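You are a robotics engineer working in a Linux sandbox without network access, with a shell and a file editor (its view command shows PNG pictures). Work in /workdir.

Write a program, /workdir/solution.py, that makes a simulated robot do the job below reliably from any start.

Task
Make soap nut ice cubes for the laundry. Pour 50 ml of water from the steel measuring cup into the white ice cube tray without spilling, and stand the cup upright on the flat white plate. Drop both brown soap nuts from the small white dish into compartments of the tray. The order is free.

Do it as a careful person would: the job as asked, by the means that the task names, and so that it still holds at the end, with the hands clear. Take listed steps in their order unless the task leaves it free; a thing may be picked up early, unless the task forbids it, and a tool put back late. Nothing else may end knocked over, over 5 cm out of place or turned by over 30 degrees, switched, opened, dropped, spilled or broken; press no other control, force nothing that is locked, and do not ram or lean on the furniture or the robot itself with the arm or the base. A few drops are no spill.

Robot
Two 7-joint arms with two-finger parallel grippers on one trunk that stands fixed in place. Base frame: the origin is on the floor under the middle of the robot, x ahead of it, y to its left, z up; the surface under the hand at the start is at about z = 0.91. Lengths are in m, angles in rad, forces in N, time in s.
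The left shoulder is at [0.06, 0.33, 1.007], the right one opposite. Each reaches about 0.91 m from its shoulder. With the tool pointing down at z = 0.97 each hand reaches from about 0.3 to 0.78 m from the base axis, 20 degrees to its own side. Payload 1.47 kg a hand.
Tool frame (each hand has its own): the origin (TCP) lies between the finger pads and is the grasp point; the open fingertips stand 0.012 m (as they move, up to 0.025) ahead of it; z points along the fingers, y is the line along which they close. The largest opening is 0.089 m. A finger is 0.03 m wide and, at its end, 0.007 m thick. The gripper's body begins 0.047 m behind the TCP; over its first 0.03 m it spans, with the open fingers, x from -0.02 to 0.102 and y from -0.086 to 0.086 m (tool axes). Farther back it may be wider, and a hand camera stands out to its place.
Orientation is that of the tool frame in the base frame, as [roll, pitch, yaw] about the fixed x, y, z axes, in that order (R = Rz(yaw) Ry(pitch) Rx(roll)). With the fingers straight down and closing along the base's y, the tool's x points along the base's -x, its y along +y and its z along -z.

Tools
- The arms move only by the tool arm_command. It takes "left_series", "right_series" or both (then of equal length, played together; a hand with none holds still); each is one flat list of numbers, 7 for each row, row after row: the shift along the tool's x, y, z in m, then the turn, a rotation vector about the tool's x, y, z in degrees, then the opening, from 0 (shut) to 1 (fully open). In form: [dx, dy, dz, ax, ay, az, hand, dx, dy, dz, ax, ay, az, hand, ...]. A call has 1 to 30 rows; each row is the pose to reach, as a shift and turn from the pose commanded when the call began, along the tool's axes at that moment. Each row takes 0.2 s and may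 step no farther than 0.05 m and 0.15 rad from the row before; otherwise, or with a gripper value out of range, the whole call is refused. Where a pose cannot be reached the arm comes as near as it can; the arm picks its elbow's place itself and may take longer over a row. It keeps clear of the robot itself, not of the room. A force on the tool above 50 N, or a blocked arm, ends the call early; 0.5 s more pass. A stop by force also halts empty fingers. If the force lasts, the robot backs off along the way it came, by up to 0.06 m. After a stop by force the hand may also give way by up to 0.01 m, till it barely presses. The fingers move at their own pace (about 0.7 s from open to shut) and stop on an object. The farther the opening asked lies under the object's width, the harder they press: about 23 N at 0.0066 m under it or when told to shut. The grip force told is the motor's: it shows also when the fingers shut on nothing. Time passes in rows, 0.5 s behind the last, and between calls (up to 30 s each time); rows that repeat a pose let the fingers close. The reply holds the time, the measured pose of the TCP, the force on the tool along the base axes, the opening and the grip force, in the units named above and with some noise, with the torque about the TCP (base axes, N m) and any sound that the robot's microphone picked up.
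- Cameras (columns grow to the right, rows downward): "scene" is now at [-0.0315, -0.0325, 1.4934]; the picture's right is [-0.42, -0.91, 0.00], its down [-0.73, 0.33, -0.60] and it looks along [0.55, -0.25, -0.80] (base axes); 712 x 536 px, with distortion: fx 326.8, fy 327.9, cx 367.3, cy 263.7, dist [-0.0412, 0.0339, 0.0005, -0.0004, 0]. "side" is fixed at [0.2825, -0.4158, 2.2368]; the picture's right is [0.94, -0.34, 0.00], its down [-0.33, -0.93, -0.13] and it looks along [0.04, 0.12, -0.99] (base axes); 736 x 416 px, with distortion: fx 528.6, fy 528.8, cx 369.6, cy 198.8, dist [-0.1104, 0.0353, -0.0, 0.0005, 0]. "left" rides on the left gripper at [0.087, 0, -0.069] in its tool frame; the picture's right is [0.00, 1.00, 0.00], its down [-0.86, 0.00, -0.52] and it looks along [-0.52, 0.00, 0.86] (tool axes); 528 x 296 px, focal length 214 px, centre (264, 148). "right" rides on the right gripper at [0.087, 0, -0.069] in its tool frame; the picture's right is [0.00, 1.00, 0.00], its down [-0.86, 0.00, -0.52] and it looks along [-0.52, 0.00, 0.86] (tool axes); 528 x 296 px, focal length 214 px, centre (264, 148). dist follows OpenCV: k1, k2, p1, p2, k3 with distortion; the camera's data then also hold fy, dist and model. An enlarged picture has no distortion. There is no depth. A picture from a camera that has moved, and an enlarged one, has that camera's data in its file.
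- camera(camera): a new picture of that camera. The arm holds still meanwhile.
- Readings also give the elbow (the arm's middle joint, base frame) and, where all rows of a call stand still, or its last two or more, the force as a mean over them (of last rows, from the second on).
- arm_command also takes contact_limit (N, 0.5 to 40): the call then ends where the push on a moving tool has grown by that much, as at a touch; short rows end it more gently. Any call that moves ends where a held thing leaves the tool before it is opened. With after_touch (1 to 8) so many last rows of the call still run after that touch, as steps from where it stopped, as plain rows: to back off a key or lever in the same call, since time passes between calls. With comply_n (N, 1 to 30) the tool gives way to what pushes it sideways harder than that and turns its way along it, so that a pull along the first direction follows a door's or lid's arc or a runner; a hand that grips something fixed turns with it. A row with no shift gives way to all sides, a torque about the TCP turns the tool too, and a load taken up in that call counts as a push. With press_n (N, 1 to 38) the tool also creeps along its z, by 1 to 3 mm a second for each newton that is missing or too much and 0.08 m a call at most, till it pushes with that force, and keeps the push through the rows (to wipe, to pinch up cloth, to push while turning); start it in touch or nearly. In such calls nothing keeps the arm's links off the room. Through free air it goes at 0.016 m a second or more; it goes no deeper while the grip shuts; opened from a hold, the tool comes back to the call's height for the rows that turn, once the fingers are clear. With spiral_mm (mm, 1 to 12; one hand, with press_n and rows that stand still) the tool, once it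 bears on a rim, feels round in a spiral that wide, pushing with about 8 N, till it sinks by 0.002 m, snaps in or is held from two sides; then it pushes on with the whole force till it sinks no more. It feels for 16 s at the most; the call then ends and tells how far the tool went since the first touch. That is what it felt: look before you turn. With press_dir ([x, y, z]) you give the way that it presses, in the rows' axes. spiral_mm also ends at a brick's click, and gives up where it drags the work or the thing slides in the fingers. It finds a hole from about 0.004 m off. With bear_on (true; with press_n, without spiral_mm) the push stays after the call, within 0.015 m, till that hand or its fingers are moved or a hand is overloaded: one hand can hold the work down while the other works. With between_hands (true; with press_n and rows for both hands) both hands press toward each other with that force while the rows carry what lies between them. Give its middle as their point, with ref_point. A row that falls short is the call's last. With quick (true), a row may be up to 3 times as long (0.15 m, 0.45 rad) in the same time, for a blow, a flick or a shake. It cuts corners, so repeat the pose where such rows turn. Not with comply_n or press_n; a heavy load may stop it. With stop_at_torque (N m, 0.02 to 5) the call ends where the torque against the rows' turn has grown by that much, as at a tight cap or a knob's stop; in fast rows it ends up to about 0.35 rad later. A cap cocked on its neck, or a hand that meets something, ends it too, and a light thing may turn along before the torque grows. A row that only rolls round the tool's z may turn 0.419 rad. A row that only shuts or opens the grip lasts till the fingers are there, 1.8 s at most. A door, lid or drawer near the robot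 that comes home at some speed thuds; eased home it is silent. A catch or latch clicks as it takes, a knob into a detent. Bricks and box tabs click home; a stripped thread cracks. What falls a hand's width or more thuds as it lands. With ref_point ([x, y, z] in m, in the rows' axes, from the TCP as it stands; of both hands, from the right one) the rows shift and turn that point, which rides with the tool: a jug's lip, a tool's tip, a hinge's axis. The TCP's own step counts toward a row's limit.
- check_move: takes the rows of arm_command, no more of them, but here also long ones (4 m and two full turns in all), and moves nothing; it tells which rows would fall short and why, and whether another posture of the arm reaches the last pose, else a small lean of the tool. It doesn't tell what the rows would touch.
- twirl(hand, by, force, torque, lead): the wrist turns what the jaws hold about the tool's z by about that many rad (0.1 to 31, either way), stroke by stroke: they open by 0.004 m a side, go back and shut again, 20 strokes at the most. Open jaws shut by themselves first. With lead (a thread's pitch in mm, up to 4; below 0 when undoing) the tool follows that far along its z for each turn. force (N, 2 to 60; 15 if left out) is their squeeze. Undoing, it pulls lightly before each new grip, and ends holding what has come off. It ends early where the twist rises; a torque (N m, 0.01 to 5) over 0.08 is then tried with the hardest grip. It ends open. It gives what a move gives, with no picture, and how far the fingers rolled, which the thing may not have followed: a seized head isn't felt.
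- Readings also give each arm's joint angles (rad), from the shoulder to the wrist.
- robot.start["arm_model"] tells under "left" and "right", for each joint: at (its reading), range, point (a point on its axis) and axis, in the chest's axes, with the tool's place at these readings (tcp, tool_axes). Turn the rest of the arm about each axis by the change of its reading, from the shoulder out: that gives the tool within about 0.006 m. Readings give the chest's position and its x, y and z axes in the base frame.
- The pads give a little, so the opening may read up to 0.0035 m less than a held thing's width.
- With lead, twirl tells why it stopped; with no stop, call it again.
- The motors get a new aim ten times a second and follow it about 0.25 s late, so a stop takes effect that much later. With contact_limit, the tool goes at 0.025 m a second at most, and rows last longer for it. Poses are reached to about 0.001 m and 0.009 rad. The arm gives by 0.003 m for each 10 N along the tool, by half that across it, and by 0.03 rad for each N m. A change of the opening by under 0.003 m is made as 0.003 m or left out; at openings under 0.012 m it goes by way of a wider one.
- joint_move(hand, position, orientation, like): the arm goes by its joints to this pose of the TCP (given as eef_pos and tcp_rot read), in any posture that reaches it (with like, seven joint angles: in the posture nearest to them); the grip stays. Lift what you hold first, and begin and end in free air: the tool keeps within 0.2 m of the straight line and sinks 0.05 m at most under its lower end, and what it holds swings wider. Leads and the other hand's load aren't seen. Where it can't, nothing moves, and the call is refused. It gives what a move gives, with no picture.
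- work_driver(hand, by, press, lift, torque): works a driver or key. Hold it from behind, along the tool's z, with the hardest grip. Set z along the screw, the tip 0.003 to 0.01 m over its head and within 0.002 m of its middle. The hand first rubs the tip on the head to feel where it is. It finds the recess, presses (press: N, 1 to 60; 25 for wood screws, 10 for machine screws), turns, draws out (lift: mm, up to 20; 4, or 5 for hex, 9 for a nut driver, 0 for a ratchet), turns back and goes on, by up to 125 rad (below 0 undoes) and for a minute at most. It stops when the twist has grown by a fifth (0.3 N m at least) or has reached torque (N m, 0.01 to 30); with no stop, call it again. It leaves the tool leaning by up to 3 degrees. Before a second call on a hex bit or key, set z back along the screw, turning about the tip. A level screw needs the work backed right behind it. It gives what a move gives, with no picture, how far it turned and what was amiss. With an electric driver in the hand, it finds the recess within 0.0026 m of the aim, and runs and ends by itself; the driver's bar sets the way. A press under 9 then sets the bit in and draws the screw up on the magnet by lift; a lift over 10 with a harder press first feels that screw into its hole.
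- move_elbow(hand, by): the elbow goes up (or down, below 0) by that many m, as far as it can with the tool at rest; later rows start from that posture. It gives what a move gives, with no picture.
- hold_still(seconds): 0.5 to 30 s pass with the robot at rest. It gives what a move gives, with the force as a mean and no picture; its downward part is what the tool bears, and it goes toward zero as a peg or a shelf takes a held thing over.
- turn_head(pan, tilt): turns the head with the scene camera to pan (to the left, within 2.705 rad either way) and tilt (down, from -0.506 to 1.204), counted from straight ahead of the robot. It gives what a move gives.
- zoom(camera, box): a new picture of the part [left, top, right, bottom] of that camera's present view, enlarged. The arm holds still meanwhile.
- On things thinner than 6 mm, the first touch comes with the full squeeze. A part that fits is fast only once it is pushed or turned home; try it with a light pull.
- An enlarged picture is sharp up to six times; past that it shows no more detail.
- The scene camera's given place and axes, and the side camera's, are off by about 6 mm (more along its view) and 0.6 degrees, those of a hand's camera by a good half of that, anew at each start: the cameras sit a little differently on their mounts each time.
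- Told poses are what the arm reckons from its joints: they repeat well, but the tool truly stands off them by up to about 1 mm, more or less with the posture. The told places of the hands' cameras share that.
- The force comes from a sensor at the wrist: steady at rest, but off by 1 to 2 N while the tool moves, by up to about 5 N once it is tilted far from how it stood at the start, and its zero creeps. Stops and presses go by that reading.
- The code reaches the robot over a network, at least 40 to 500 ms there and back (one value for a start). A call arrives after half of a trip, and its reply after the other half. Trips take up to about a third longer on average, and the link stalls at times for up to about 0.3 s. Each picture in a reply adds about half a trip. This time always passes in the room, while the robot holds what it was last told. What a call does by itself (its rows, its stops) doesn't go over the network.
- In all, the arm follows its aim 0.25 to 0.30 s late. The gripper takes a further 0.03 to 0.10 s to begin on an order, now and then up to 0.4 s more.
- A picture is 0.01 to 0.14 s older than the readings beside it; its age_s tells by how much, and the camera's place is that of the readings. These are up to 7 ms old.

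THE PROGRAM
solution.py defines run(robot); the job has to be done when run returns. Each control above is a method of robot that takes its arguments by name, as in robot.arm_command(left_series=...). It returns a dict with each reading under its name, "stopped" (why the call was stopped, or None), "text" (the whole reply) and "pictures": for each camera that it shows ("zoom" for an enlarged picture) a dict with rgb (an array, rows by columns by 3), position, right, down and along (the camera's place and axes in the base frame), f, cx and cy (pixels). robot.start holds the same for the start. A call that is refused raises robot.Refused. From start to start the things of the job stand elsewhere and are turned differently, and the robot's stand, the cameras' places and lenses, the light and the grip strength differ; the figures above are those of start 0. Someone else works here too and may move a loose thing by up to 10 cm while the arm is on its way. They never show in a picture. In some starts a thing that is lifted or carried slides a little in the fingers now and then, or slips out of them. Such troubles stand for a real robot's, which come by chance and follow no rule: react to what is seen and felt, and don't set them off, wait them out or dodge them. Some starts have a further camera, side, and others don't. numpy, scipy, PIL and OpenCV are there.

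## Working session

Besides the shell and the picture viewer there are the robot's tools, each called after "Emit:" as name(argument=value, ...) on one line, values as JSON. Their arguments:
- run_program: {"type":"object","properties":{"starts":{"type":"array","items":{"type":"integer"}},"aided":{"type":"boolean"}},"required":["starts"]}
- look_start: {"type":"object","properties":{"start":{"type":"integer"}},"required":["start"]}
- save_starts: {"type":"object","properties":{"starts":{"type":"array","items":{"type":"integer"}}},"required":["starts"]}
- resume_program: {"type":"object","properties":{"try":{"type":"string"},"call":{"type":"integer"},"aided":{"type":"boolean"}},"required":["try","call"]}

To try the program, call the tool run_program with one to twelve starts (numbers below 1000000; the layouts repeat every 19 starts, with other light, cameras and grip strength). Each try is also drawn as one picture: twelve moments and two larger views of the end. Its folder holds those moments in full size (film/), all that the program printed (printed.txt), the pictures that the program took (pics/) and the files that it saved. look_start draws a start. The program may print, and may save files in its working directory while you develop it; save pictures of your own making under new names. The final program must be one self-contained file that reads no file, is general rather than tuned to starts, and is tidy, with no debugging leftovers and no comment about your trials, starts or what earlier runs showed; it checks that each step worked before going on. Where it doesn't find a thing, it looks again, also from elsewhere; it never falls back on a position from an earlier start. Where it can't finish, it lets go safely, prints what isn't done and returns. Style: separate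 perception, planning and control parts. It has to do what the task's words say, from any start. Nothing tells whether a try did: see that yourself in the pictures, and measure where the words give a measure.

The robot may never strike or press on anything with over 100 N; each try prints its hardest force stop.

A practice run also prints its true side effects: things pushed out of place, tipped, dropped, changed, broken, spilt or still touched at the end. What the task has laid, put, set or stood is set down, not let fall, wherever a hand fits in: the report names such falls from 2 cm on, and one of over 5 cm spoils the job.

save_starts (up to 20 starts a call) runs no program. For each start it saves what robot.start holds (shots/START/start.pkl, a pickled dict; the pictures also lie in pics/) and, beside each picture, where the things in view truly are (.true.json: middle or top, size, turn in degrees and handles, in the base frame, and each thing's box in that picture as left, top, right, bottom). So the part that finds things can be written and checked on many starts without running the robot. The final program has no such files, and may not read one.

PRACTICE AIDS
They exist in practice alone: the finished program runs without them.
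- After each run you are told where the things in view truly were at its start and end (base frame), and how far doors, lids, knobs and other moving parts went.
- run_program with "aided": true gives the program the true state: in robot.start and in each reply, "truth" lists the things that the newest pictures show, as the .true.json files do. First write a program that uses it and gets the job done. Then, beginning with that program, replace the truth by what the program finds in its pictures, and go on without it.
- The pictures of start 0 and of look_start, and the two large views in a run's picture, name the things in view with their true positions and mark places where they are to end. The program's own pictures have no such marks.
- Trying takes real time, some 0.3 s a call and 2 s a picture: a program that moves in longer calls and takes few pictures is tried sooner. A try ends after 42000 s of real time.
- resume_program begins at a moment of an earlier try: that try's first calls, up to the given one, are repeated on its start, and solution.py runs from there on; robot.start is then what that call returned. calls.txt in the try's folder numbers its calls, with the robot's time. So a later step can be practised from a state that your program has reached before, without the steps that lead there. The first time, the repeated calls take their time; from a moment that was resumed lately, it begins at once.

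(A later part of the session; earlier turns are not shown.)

Emit:
run_program(starts=[0,3,9,10,12,17])

```text
start 0: the program ran to its end; ended at 261 s after 162 calls; force stops 0; side effects: spilled 10 ml or g; something was spilt; picture: runs/011_start0/film.png
truly, at the start (base frame, m): measuring cup middle [0.321, -0.5, 0.936], turned -70.0 degrees; ice cube tray middle [0.35, -0.2, 0.926], turned -90.0 degrees; side plate middle [0.555, -0.285, 0.92], turned -90.0 degrees; soap nut middle [0.474, -0.111, 0.923], turned -107.0 degrees; soap nut middle [0.517, -0.125, 0.924], turned 157.0 degrees; whipping disc middle [0.497, 0.007, 0.942], turned to -0.0 degrees (shut 0.0, open 360.0); soap nut dish middle [0.486, -0.104, 0.925], turned -89.0 degrees; blender foot middle [0.574, 0.007, 0.941], turned -90.0 degrees; kitchen scale tare button middle [0.5, -0.529, 0.929], slid to -0.0 (shut 0.0, open 0.002); glass bowl middle [0.635, 0.25, 0.97], turned -90.0 degrees; kitchen scale middle [0.59, -0.48, 0.919], turned -94.0 degrees; stick blender middle [0.766, 0.006, 0.938], turned -90.0 degrees; white board middle [0.635, 0.25, 0.914], turned -88.0 degrees; blender high speed button middle [0.785, 0.008, 0.964], slid to -0.0 (shut 0.0, open 0.003)
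truly, at the end (base frame, m): measuring cup middle [0.515, -0.274, 0.942], turned 163.0 degrees; ice cube tray middle [0.35, -0.2, 0.926], turned -90.0 degrees; side plate middle [0.555, -0.285, 0.92], turned -90.0 degrees; soap nut middle [0.374, -0.131, 0.922], turned -41.0 degrees; soap nut middle [0.332, -0.124, 0.92], turned -13.0 degrees; soap nut dish middle [0.486, -0.105, 0.925], turned -89.0 degrees; measuring jug middle [0.745, -0.26, 0.982], turned 110.0 degrees; whipping disc middle [0.497, 0.007, 0.942], turned to -0.0 degrees (shut 0.0, open 360.0); blender foot middle [0.574, 0.007, 0.941], turned -90.0 degrees; kitchen scale middle [0.59, -0.48, 0.919], turned -94.0 degrees; kitchen scale tare button middle [0.5, -0.529, 0.929], slid to -0.0 (shut 0.0, open 0.002); glass bowl middle [0.635, 0.25, 0.97], turned -90.0 degrees; paper towel middle [0.605, 0.584, 0.914], its own corners [[0.485, 0.684, 0.91], [0.497, 0.473, 0.914], [0.722, 0.484, 0.911], [0.709, 0.703, 0.91]], 96% lying open; kettle lid middle [0.825, -0.456, 1.125], turned to -0.0 degrees (shut 0.0, open 82.0)
truly, parts that move: whipping disc turns from 0 (shut) to 360 (open) degrees: -0 at the start, -0 to -0 on the way, -0 at the end; kitchen scale tare button slides from 0 (shut) to 2 (open) mm: -0 at the start, -0 to -0 on the way, -0 at the end; blender high speed button slides from 0 (shut) to 3 (open) mm: -0 at the start, -0 to -0 on the way, -0 at the end; kettle lid turns from 0 (shut) to 82 (open) degrees: -0 at the start, -0 to -0 on the way, -0 at the end; blender low speed button slides from 0 (shut) to 3 (open) mm: -0 at the start, -0 to -0 on the way, -0 at the end; kettle switch turns from 0 (shut) to 14 (open) degrees: 0 at the start, 0 to 0 on the way, 0 at the end
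Soap nuts in the tray: 2. Water poured: about 51 ml.

start 3: the program crashed; ended at 129 s after 84 calls; force stops 0; side effects: measuring cup is still touched; picture: runs/011_start3/film.png
truly, at the start (base frame, m): measuring cup middle [0.339, -0.554, 0.936], turned 16.0 degrees; ice cube tray middle [0.353, -0.219, 0.926], turned -82.0 degrees; side plate middle [0.605, -0.285, 0.92], turned -90.0 degrees; soap nut middle [0.525, -0.112, 0.923], turned -115.0 degrees; soap nut middle [0.568, -0.125, 0.924], turned 156.0 degrees; whipping disc middle [0.547, 0.007, 0.942], turned to -0.0 degrees (shut 0.0, open 360.0); soap nut dish middle [0.536, -0.104, 0.925], turned -89.0 degrees; blender foot middle [0.624, 0.007, 0.941], turned -90.0 degrees; kitchen scale tare button middle [0.55, -0.529, 0.929], slid to -0.0 (shut 0.0, open 0.002)
truly, at the end (base frame, m): measuring cup middle [0.341, -0.125, 0.968], turned 98.0 degrees; ice cube tray middle [0.353, -0.219, 0.926], turned -82.0 degrees; side plate middle [0.605, -0.285, 0.92], turned -90.0 degrees; soap nut middle [0.361, -0.141, 0.922], turned -76.0 degrees; soap nut middle [0.374, -0.288, 0.922], turned 75.0 degrees; soap nut dish middle [0.536, -0.106, 0.925], turned -89.0 degrees; whipping disc middle [0.547, 0.007, 0.942], turned to -0.0 degrees (shut 0.0, open 360.0); blender foot middle [0.624, 0.007, 0.941], turned -90.0 degrees; kitchen scale tare button middle [0.55, -0.529, 0.929], slid to -0.0 (shut 0.0, open 0.002); kitchen scale middle [0.64, -0.48, 0.919], turned -94.0 degrees
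truly, parts that move: whipping disc turns from 0 (shut) to 360 (open) degrees: -0 at the start, -0 to -0 on the way, -0 at the end; kitchen scale tare button slides from 0 (shut) to 2 (open) mm: -0 at the start, -0 to -0 on the way, -0 at the end; kettle switch turns from 0 (shut) to 14 (open) degrees: 0 at the start, 0 to 0 on the way, 0 at the end
Traceback (most recent call last):
  File "solution.py", line 1572, in run
    _run(robot)
    ~~~~^^^^^^^
  File "solution.py", line 1520, in run
    water_trouble = attempt(job.pour_water) and attempt(job.pour_water)
                                                ~~~~~~~^^^^^^^^^^^^^^^^
  File "solution.py", line 1506, in attempt
    step()
    ~~~~^^
  File "solution.py", line 1548, in g
    r = f(*a, **k)
  File "solution.py", line 1453, in pour_water
    water = self.inspect_cup()
  File "solution.py", line 1548, in g
    r = f(*a, **k)
  File "solution.py", line 1271, in inspect_cup
    used.append(self.reach(viewpoints_into_cup(last.p, self.hand.pose.yaw, used[-2:])).yaw)
                                               ^^^^^^
AttributeError: 'NoneType' object has no attribute 'p'

start 9: the program ran to its end; ended at 196 s after 124 calls; force stops 0; side effects: measuring cup tipped; measuring cup on the floor; spilled 45 ml or g; measuring cup was dropped, not set down; something was spilt; picture: runs/011_start9/film.png
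truly, at the start (base frame, m): measuring cup middle [0.342, -0.263, 0.936], turned -148.0 degrees; ice cube tray middle [0.375, 0.001, 0.926], turned 99.0 degrees; side plate middle [0.605, -0.235, 0.92], turned -90.0 degrees; soap nut middle [0.523, -0.058, 0.923], turned -99.0 degrees; soap nut middle [0.568, -0.075, 0.924], turned 156.0 degrees; whipping disc middle [0.547, 0.057, 0.942], turned to -0.0 degrees (shut 0.0, open 360.0); soap nut dish middle [0.536, -0.054, 0.925], turned -89.0 degrees; blender foot middle [0.624, 0.057, 0.941], turned -90.0 degrees
truly, at the end (base frame, m): measuring cup middle [0.28, -0.128, 0.026], turned -105.0 degrees; ice cube tray middle [0.375, 0.001, 0.926], turned 99.0 degrees; side plate middle [0.605, -0.235, 0.92], turned -90.0 degrees; soap nut middle [0.407, -0.06, 0.922], turned -133.0 degrees; soap nut middle [0.366, -0.072, 0.922], turned 23.0 degrees; soap nut dish middle [0.536, -0.054, 0.925], turned -89.0 degrees; kitchen scale tare button middle [0.55, -0.479, 0.929], slid to -0.0 (shut 0.0, open 0.002); kitchen scale middle [0.64, -0.43, 0.919], turned -94.0 degrees; measuring jug middle [0.795, -0.21, 0.982], turned 110.0 degrees; whipping disc middle [0.547, 0.057, 0.942], turned to -0.0 degrees (shut 0.0, open 360.0); glass bowl middle [0.685, 0.3, 0.97], turned -90.0 degrees
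truly, parts that move: whipping disc turns from 0 (shut) to 360 (open) degrees: -0 at the start, -0 to -0 on the way, -0 at the end; kitchen scale tare button slides from 0 (shut) to 2 (open) mm: -0 at the start, -0 to -0 on the way, -0 at the end; blender high speed button slides from 0 (shut) to 3 (open) mm: -0 at the start, -0 to -0 on the way, -0 at the end; blender low speed button slides from 0 (shut) to 3 (open) mm: -0 at the start, -0 to -0 on the way, -0 at the end; jar cupboard door turns from 0 (shut) to 108 (open) degrees: 0 at the start, 0 to 0 on the way, 0 at the end; kettle switch turns from 0 (shut) to 14 (open) degrees: 0 at the start, 0 to 0 on the way, 0 at the end; kettle lid turns from 0 (shut) to 82 (open) degrees: -0 at the start, -0 to -0 on the way, -0 at the end
Soap nuts in the tray: 2. Water poured: about 0 ml.
Not done: pouring 50 ml and standing the cup on the plate (the cup can't be made out in the hand).

start 10: the program ran to its end; ended at 185 s after 110 calls; force stops 0; side effects: none; picture: runs/011_start10/film.png
truly, at the start (base frame, m): measuring cup middle [0.391, -0.589, 0.936], turned 142.0 degrees; ice cube tray middle [0.374, -0.208, 0.926], turned 97.0 degrees; side plate middle [0.655, -0.335, 0.92], turned -90.0 degrees; soap nut middle [0.575, -0.162, 0.923], turned -115.0 degrees; soap nut middle [0.618, -0.175, 0.924], turned 156.0 degrees; whipping disc middle [0.597, -0.043, 0.942], turned to -0.0 degrees (shut 0.0, open 360.0); soap nut dish middle [0.586, -0.154, 0.925], turned -89.0 degrees; blender foot middle [0.674, -0.043, 0.941], turned -90.0 degrees; kitchen scale tare button middle [0.6, -0.579, 0.929], slid to -0.0 (shut 0.0, open 0.002)
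truly, at the end (base frame, m): measuring cup middle [0.619, -0.308, 0.942], turned 143.0 degrees; ice cube tray middle [0.38, -0.207, 0.926], turned 97.0 degrees; side plate middle [0.655, -0.335, 0.92], turned -90.0 degrees; soap nut middle [0.387, -0.13, 0.922], turned -91.0 degrees; soap nut middle [0.415, -0.275, 0.921], turned 128.0 degrees; soap nut dish middle [0.586, -0.154, 0.925], turned -89.0 degrees; whipping disc middle [0.597, -0.043, 0.942], turned to -0.0 degrees (shut 0.0, open 360.0); blender foot middle [0.674, -0.043, 0.941], turned -90.0 degrees
truly, parts that move: whipping disc turns from 0 (shut) to 360 (open) degrees: -0 at the start, -0 to -0 on the way, -0 at the end; kitchen scale tare button slides from 0 (shut) to 2 (open) mm: -0 at the start, -0 to -0 on the way, -0 at the end; kettle switch turns from 0 (shut) to 14 (open) degrees: 0 at the start, 0 to 0 on the way, 0 at the end
Soap nuts in the tray: 2. Water poured: about 0 ml.
Not done: pouring 50 ml and standing the cup on the plate (the cup can't be made out in the hand).

start 12: the program ran to its end; ended at 161 s after 105 calls; force stops 0; side effects: none; picture: runs/011_start12/film.png
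truly, at the start (base frame, m): measuring cup middle [0.322, -0.444, 0.936], turned -107.0 degrees; ice cube tray middle [0.4, -0.15, 0.926], turned -90.0 degrees; side plate middle [0.605, -0.235, 0.92], turned -90.0 degrees; soap nut middle [0.525, -0.062, 0.923], turned -115.0 degrees; soap nut middle [0.568, -0.075, 0.924], turned 156.0 degrees; whipping disc middle [0.547, 0.057, 0.942], turned to -0.0 degrees (shut 0.0, open 360.0); soap nut dish middle [0.536, -0.054, 0.925], turned -89.0 degrees; blender foot middle [0.624, 0.057, 0.941], turned -90.0 degrees; kitchen scale tare button middle [0.55, -0.479, 0.929], slid to -0.0 (shut 0.0, open 0.002)
truly, at the end (base frame, m): measuring cup middle [0.597, -0.276, 0.942], turned -100.0 degrees; ice cube tray middle [0.4, -0.15, 0.926], turned -90.0 degrees; side plate middle [0.605, -0.235, 0.92], turned -90.0 degrees; soap nut middle [0.428, -0.08, 0.922], turned -29.0 degrees; soap nut middle [0.373, -0.077, 0.92], turned -89.0 degrees; soap nut dish middle [0.536, -0.055, 0.925], turned -89.0 degrees; kitchen scale tare button middle [0.55, -0.479, 0.929], slid to -0.0 (shut 0.0, open 0.002); kitchen scale middle [0.64, -0.43, 0.919], turned -94.0 degrees; measuring jug middle [0.795, -0.21, 0.982], turned 110.0 degrees; whipping disc middle [0.547, 0.057, 0.942], turned to -0.0 degrees (shut 0.0, open 360.0); glass bowl middle [0.685, 0.3, 0.97], turned -90.0 degrees
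truly, parts that move: whipping disc turns from 0 (shut) to 360 (open) degrees: -0 at the start, -0 to -0 on the way, -0 at the end; kitchen scale tare button slides from 0 (shut) to 2 (open) mm: -0 at the start, -0 to -0 on the way, -0 at the end; kettle switch turns from 0 (shut) to 14 (open) degrees: 0 at the start, 0 to 0 on the way, 0 at the end; kettle lid turns from 0 (shut) to 82 (open) degrees: -0 at the start, -0 to -0 on the way, -0 at the end
Soap nuts in the tray: 2. Water poured: about 55 ml.

start 17: the program ran to its end; ended at 249 s after 135 calls; force stops 0; side effects: spilled 6 ml or g; something was spilt; picture: runs/011_start17/film.png
truly, at the start (base frame, m): measuring cup middle [0.41, -0.508, 0.936], turned -38.0 degrees; ice cube tray middle [0.348, -0.262, 0.926], turned 96.0 degrees; side plate middle [0.605, -0.285, 0.92], turned -90.0 degrees; soap nut middle [0.523, -0.108, 0.923], turned -99.0 degrees; soap nut middle [0.568, -0.125, 0.924], turned 156.0 degrees; whipping disc middle [0.547, 0.007, 0.942], turned to -0.0 degrees (shut 0.0, open 360.0); soap nut dish middle [0.536, -0.104, 0.925], turned -89.0 degrees; kitchen scale tare button middle [0.55, -0.529, 0.929], slid to -0.0 (shut 0.0, open 0.002); blender foot middle [0.624, 0.007, 0.941], turned -90.0 degrees; kitchen scale middle [0.64, -0.48, 0.919], turned -94.0 degrees
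truly, at the end (base frame, m): measuring cup middle [0.602, -0.243, 0.942], turned 96.0 degrees; ice cube tray middle [0.348, -0.262, 0.926], turned 96.0 degrees; side plate middle [0.605, -0.285, 0.92], turned -90.0 degrees; soap nut middle [0.359, -0.197, 0.921], turned -28.0 degrees; soap nut middle [0.329, -0.188, 0.922], turned 36.0 degrees; soap nut dish middle [0.536, -0.105, 0.925], turned -89.0 degrees; whipping disc middle [0.547, 0.007, 0.942], turned to -0.0 degrees (shut 0.0, open 360.0); measuring jug middle [0.795, -0.26, 0.982], turned 110.0 degrees; kitchen scale tare button middle [0.55, -0.529, 0.929], slid to -0.0 (shut 0.0, open 0.002); blender foot middle [0.624, 0.007, 0.941], turned -90.0 degrees; kitchen scale middle [0.64, -0.48, 0.919], turned -94.0 degrees
truly, parts that move: whipping disc turns from 0 (shut) to 360 (open) degrees: -0 at the start, -0 to -0 on the way, -0 at the end; kitchen scale tare button slides from 0 (shut) to 2 (open) mm: -0 at the start, -0 to -0 on the way, -0 at the end; kettle switch turns from 0 (shut) to 14 (open) degrees: 0 at the start, 0 to 0 on the way, 0 at the end; kettle lid turns from 0 (shut) to 82 (open) degrees: -0 at the start, -0 to -0 on the way, -0 at the end
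Soap nuts in the tray: 2. Water poured: about 0 ml.
Not done: pouring 50 ml and standing the cup on the plate (the cup can't be made out in the hand).
```

```bash
cd /workdir
for s in 0 9; do echo "== $s"; sed -n '/^move_nuts/,$p' runs/011_start$s/log.txt | grep -v "^find_cup\|^update tray True.*zzz" | cut -c1-120 | head -70; done
```

```text
== 0
move_nuts() 
measure_rim() [0.3049, -0.4604, 0.9626]
find_handle() [-1.2043,0.4258]
water_in() 97.7857
measure_rim() [0.3049, -0.4605, 0.9626]
find_handle() [-1.2043,0.6769]
water_in() 97.0335
inspect_cup() 97.4096
cup_unmoved() True
feel((0.3300,-0.5258,0.9765|111)) 0.0007
grip 0.014 -> 0.0187 at (0.3308,-0.5256,0.9767|111)
grip 0.036 -> 0.0359 at (0.2351,-0.4504,0.9765|-9)
slide_cup() 
measure_rim() [0.3038, -0.4612, 0.9621]
find_handle() [2.9845,0.5730]
water_in() 98.9140
measure_rim() [0.3036, -0.4614, 0.9624]
find_handle() [2.9671,0.4681]
water_in() 97.0335
inspect_cup() 97.9738
cup_unmoved() True
feel((0.3037,-0.4613,0.9483|8)) 0.0008
grip 0.000 -> 0.0792 at (0.3032,-0.4620,0.9488|8)
rim_shift() [0.0, -0.0, 0.0005]
take_cup(0.1396) True
rim_shift() [-0.0004, 0.0, 0.0005]
rim_shift() [0.0, 0.0, 0.0]
rim_shift() [-0.0, 0.0, -0.005]
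update tray True (0.3493,-0.2013,0.9420|90)
bring_cup_to_tray(Pour(34.7,52.4)) True
tip_cup(Pour(34.7,52.4)) 
rim_shift() [0.0004, 0.0, 0.0025]
rim_shift() [0.0, 0.0, -0.003]
update plate True (0.5556,-0.2853,0.9300|0)
feel((0.5529,-0.2862,0.9517|0)) 0.0034
grip 0.089 -> 0.0889 at (0.5533,-0.2862,0.9548|0)
set_cup_down(0.9160) 
stand_cup_on_plate() 
measure_rim() 
measure_rim() 
measure_rim() 
measure_rim() 
measure_rim() [0.5546, -0.2865, 0.9692]
find_handle() [2.8100,0.5203]
water_in() 44.3797
measure_rim() 
measure_rim() 
measure_rim() 
measure_rim() 
measure_rim() [0.5549, -0.2865, 0.9691]
find_handle() [2.8623,0.4569]
water_in() 44.7558
inspect_cup() 44.5677
update plate True (0.5555,-0.2852,0.9300|0)
cup_on_plate() True
pour_water() 
update tray True (0.3491,-0.2008,0.9420|90)
nuts_at_tray() [[[0.3269, -0.1308, 0.942],[0.3714, -0.1309, 0.942]],[]]
move_nuts() 
== 9
move_nuts() 
measure_rim() [0.3764, -0.2396, 0.962]
find_handle() [-2.5656,0.3461]
water_in() 91.7681
measure_rim() [0.3763, -0.239, 0.9616]
find_handle() [-2.5482,0.4182]
water_in() 91.3920
inspect_cup() 91.5801
cup_unmoved() True
feel((0.3763,-0.2393,0.9478|34)) 0.0011
grip 0.000 -> 0.0777 at (0.3769,-0.2389,0.9471|34)
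rim_shift() [0.0, 0.0, 0.0]
take_cup(0.5934) True
rim_shift() [0.0004, 0.0, -0.003]
rim_shift() [-0.0004, 0.0, -0.002]
rim_shift() [-0.0004, 0.0, 0.0]
update tray True (0.3748,0.0008,0.9420|99)
bring_cup_to_tray(Pour(36.6,55.5)) True
tip_cup(Pour(36.6,55.5)) 
rim_shift() [-0.0004, 0.0, -0.0025]
rim_shift RAISED Failure the cup can't be made out in the hand
stand_cup_on_plate RAISED Failure the cup can't be made out in the hand
pour_water RAISED Failure the cup can't be made out in the hand
feel((0.6054,-0.2328,0.9445|9)) 0.0093
grip 0.089 -> 0.0889 at (0.6055,-0.2321,0.9539|9)
set_cup_down(0.9100) 
let_go() 
measure_rim() [0.605, -0.2326, 0.9676]
find_handle() [-3.0020,0.5669]
water_in() 39.1143
measure_rim() 
measure_rim() 
measure_rim() 
measure_rim() 
measure_rim() [0.6048, -0.231, 0.9683]
find_handle() [-2.9845,0.6730]
water_in() 36.1055
measure_rim() [0.6044, -0.2312, 0.9677]
find_handle() [-2.9845,0.7245]
water_in() 37.9860
inspect_cup() 37.0457
cup_unmoved() True
feel((0.6047,-0.2316,0.9539|9)) 0.0010
grip 0.000 -> 0.0777 at (0.6055,-0.2313,0.9545|9)
rim_shift() [0.0, 0.0, -0.0025]
take_cup(0.1571) True
rim_shift() [-0.0, 0.0, -0.003]
rim_shift RAISED Failure the cup can't be made out in the hand
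bring_cup_to_tray RAISED Failure the cup can't be made out in the hand
pour_water RAISED Failure the cup can't be made out in the hand
feel((0.3256,-0.0055,0.9433|9)) 0.0360
rim_shift RAISED Failure the cup can't be made out in the hand
set_cup_down RAISED Failure the cup can't be made out in the hand
let_go RAISED Failure the cup can't be made out in the hand
update tray True (0.3753,0.0015,0.9420|99)
nuts_at_tray() [[[0.3639, -0.071, 0.942],[0.4079, -0.0643, 0.942]],[]]
move_nuts() 
```

```bash
cd /workdir; for s in 3 10 17 12; do echo "== $s"; sed -n '/^move_nuts/,$p' runs/011_start$s/log.txt | grep  "^inspect\|^rim_shift\|^tip\|^feel\|^grip\|RAISED\|^water_in\|^let_go" | cut -c1-100 | head -40 | tr '\n' ';'; echo; done
```

```text
== 3
water_in() 102.2989;water_in() 102.2989;inspect_cup() 102.2989;feel((0.3851,-0.5418,0.9755|16)) 0.0007;grip 0.014 -> 0.0197 at (0.3858,-0.5417,0.9758|16);grip 0.036 -> 0.0357 at (0.2975,-0.4112,0.9758|91);water_in() 101.9228;water_in() 102.2989;inspect_cup() 102.1109;feel((0.2995,-0.5029,0.9478|-89)) 0.0007;grip 0.000 -> 0.0771 at (0.2993,-0.5035,0.9479|-89);rim_shift() [-0.0044, 0.0, -0.0345];rim_shift() [0.0, 0.0, -0.0005];rim_shift() [0.0004, 0.0, -0.0005];rim_shift RAISED Failure the cup can't be made out in the hand;bring_cup_to_tray RAISED Failure the cup can't be made out in the hand;pour_water RAISED Failure the cup can't be made out in the hand;feel((0.3467,-0.1688,0.9398|-82)) 0.0399;rim_shift RAISED Failure the cup can't be made out in the hand;set_cup_down RAISED Failure the cup can't be made out in the hand;let_go RAISED Failure the cup can't be made out in the hand;inspect_cup RAISED AttributeError 'NoneType' object has no attribute 'p';pour_water RAISED AttributeError 'NoneType' object has no attribute 'p';
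== 10
water_in() 87.6310;water_in() 87.6310;inspect_cup RAISED Failure the hand can't get to where it is needed;pour_water RAISED Failure the hand can't get to where it is needed;grip 0.089 -> 0.0885 at (0.4206,-0.6000,1.0458|100);let_go() ;water_in() 87.6310;water_in() 87.6310;inspect_cup() 87.6310;feel((0.3530,-0.5587,0.9760|141)) 0.0007;grip 0.014 -> 0.0195 at (0.3530,-0.5585,0.9752|141);grip 0.036 -> 0.0357 at (0.3533,-0.4967,0.9753|141);water_in() 86.8788;water_in() 86.8788;inspect_cup() 86.8788;feel((0.4232,-0.5538,0.9482|-39)) 0.0008;grip 0.000 -> 0.0777 at (0.4234,-0.5536,0.9491|-39);rim_shift() [-0.004, -0.0, -0.0385];rim_shift() [-0.0, 0.0, 0.0];rim_shift() [0.0008, 0.0, 0.0005];rim_shift() [0.0004, 0.0, 0.0];tip_cup(Pour(37.9,57.9)) ;rim_shift() [0.0036, 0.0, 0.015];rim_shift RAISED Failure the cup can't be made out in the hand;stand_cup_on_plate RAISED Failure the cup can't be made out in the hand;pour_water RAISED Failure the cup can't be made out in the hand;feel((0.6515,-0.3331,0.9256|-37)) 0.0296;rim_shift() [0.0004, 0.0, 0.0025];feel((0.6522,-0.3334,0.9231|-37)) 0.0320;rim_shift() [0.0004, 0.0, 0.0015];feel((0.6527,-0.3329,0.9231|-37)) 0.0317;rim_shift RAISED Failure the cup can't be made out in the hand;set_cup_down RAISED Failure the cup can't be made out in the hand;let_go RAISED Failure the cup can't be made out in the hand;
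== 17
water_in() 75.2198;water_in() 74.4676;inspect_cup() 74.8437;feel((0.4280,-0.5201,0.9742|-37)) 0.0004;grip 0.014 -> 0.0187 at (0.4283,-0.5198,0.9746|-37);grip 0.036 -> 0.0356 at (0.3676,-0.4183,0.9746|98);water_in() 74.8437;water_in() 74.4676;inspect_cup() 74.6556;feel((0.3752,-0.4805,0.9480|-82)) 0.0007;grip 0.000 -> 0.0778 at (0.3758,-0.4810,0.9487|-82);rim_shift() [0.0008, -0.0, -0.002];rim_shift() [0.0004, 0.0, -0.0025];rim_shift() [0.0004, 0.0, -0.0005];rim_shift() [0.0, 0.0, 0.0];tip_cup(Pour(41.6,65.3)) ;rim_shift() [0.0, 0.0, 0.0];rim_shift RAISED Failure the cup can't be made out in the hand;stand_cup_on_plate RAISED Failure the cup can't be made out in the hand;pour_water RAISED Failure the cup can't be made out in the hand;feel((0.6058,-0.2838,0.9429|-84)) 0.0122;grip 0.089 -> 0.0886 at (0.6062,-0.2835,0.9551|-84);let_go() ;water_in() 20.3093;water_in() 21.4376;inspect_cup() 20.8735;feel((0.6063,-0.2831,0.9537|-84)) 0.0007;grip 0.000 -> 0.0778 at (0.6062,-0.2833,0.9549|-84);rim_shift() [0.0012, -0.0, -0.0045];rim_shift() [-0.0, 0.0, 0.0005];rim_shift() [-0.0004, 0.0, 0.0];tip_cup(Pour(66.5,88.0)) ;rim_shift() [0.0, 0.0, 0.0];rim_shift RAISED Failure the cup can't be made out in the hand;stand_cup_on_plate RAISED Failure the cup can't be made out in the hand;pour_water RAISED Failure the cup can't be made out in the hand;feel((0.6061,-0.2848,0.9409|-84)) 0.0139;rim_shift() [-0.0004, 0.0, 0.0005];feel((0.6067,-0.2849,0.9409|-84)) 0.0139;rim_shift() [-0.0004, 0.0, 0.0005];
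== 12
water_in() 86.1266;water_in() 84.9984;inspect_cup() 85.5625;feel((0.3325,-0.4019,0.9478|39)) 0.0007;grip 0.000 -> 0.0792 at (0.3326,-0.4027,0.9485|39);rim_shift() [-0.0004, 0.0, -0.0005];rim_shift() [-0.0, 0.0, 0.0];rim_shift() [0.0004, 0.0, 0.0];rim_shift() [0.0004, 0.0, -0.0025];tip_cup(Pour(38.3,58.6)) ;rim_shift() [-0.0, 0.0, 0.002];rim_shift() [0.0004, 0.0, -0.002];feel((0.6040,-0.2353,0.9489|45)) 0.0054;grip 0.089 -> 0.0888 at (0.6041,-0.2351,0.9543|45);water_in() 31.9684;water_in() 28.5835;water_in() 28.5835;inspect_cup() 28.5835;
```

```bash
cd /workdir; wc -l src/*.py; cat src/a_base.py
```

```text
  106 src/a_base.py
  398 src/b_percep.py
  460 src/c_plan.py
  565 src/d_ctrl.py
   45 src/z_log.py
 1574 total
"""Soap nut ice cubes: two nuts and 50 ml of water into the tray, the cup onto the plate.

Three parts: perception (pictures of the right hand's camera), planning (a model of
the arm and of the room) and control (the steps of the job, each of them checked).
Lengths are in m, angles in rad and volumes in ml, all in the robot's base frame.
"""
from dataclasses import dataclass, replace
from itertools import combinations, product

import cv2
import numpy as np
from scipy import ndimage, optimize
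from scipy.spatial.transform import Rotation

# The things of the job.
COUNTER_Z = 0.91
CUP_RADIUS, CUP_HEIGHT = 0.0397, 0.0517
CUP_INNER_RADIUS, CUP_DEPTH = 0.0346, 0.05
HANDLE_REACH, HANDLE_WIDTH = 0.126, 0.019
TRAY_SIZE, TRAY_TOP = np.array([0.27, 0.105]), COUNTER_Z + 0.032
CELL_PITCH, CELL_SIZE = np.array([0.035, 0.0445]), np.array([0.028, 0.0375])
PLATE_RADIUS, PLATE_TOP, PLATE_FLOOR = 0.099, COUNTER_Z + 0.02, COUNTER_Z + 0.006
DISH_RADIUS, DISH_TOP, DISH_FLOOR = 0.073, COUNTER_Z + 0.03, COUNTER_Z + 0.005
NUT_RADIUS, NUT_COUNT = 0.009, 2
WATER_WANTED = 50.0
WORK_AREA = (0.2, -0.75), (0.8, 0.2)      # corners of the part of the counter that the right hand reaches

# The hand and its camera (tool axes).
FULL_OPENING = 0.089
CAMERA_AT = np.array([0.087, 0.0, -0.069])
CAMERA_ALONG = np.array([-0.516, 0.0, 0.857])

UP = np.array([0.0, 0.0, 1.0])


class Failure(Exception):
    """A step could not be done."""


def heading(angle):
    """Level unit vector(s) at this angle from the base's x."""
    angle = np.asarray(angle, float)
    return np.stack([np.cos(angle), np.sin(angle), 0 * angle], -1)


def bearing(vector):
    return float(np.arctan2(vector[1], vector[0]))


def wrap(angle):
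    return (angle + np.pi) % (2 * np.pi) - np.pi


def unit(vectors):
    return vectors / np.linalg.norm(vectors, axis=-1, keepdims=True)


def turn(vector):
    return Rotation.from_rotvec(vector).as_matrix()


def rotation_vector(matrix):
    return Rotation.from_matrix(matrix).as_rotvec()


def nearest_rotation(matrix):
    return Rotation.from_matrix(matrix).as_matrix()


def at_height(point, z):
    return np.array([point[0], point[1], z])


def level_distance(a, b):
    return np.linalg.norm(np.asarray(a)[..., :2] - np.asarray(b)[..., :2], axis=-1)


@dataclass(frozen=True)
class Pose:
    """A place p and an orientation R."""
    p: np.ndarray
    R: np.ndarray

    def __mul__(self, other):
        return Pose(self.p + self.R @ other.p, self.R @ other.R)

    def inverse(self):
        return Pose(-self.R.T @ self.p, self.R.T)

    def apply(self, points):
        return np.asarray(points) @ self.R.T + self.p

    def shifted(self, shift):
        return Pose(self.p + shift, self.R)

    def angle_to(self, other):
        return np.linalg.norm(rotation_vector(self.R.T @ other.R))

    @property
    def yaw(self):
        return bearing(self.R[:, 0])


def upright(point, yaw=0.0):
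    """The pose of a thing that stands level, with its x along yaw."""
    return Pose(np.asarray(point, float), turn(UP * yaw))
```

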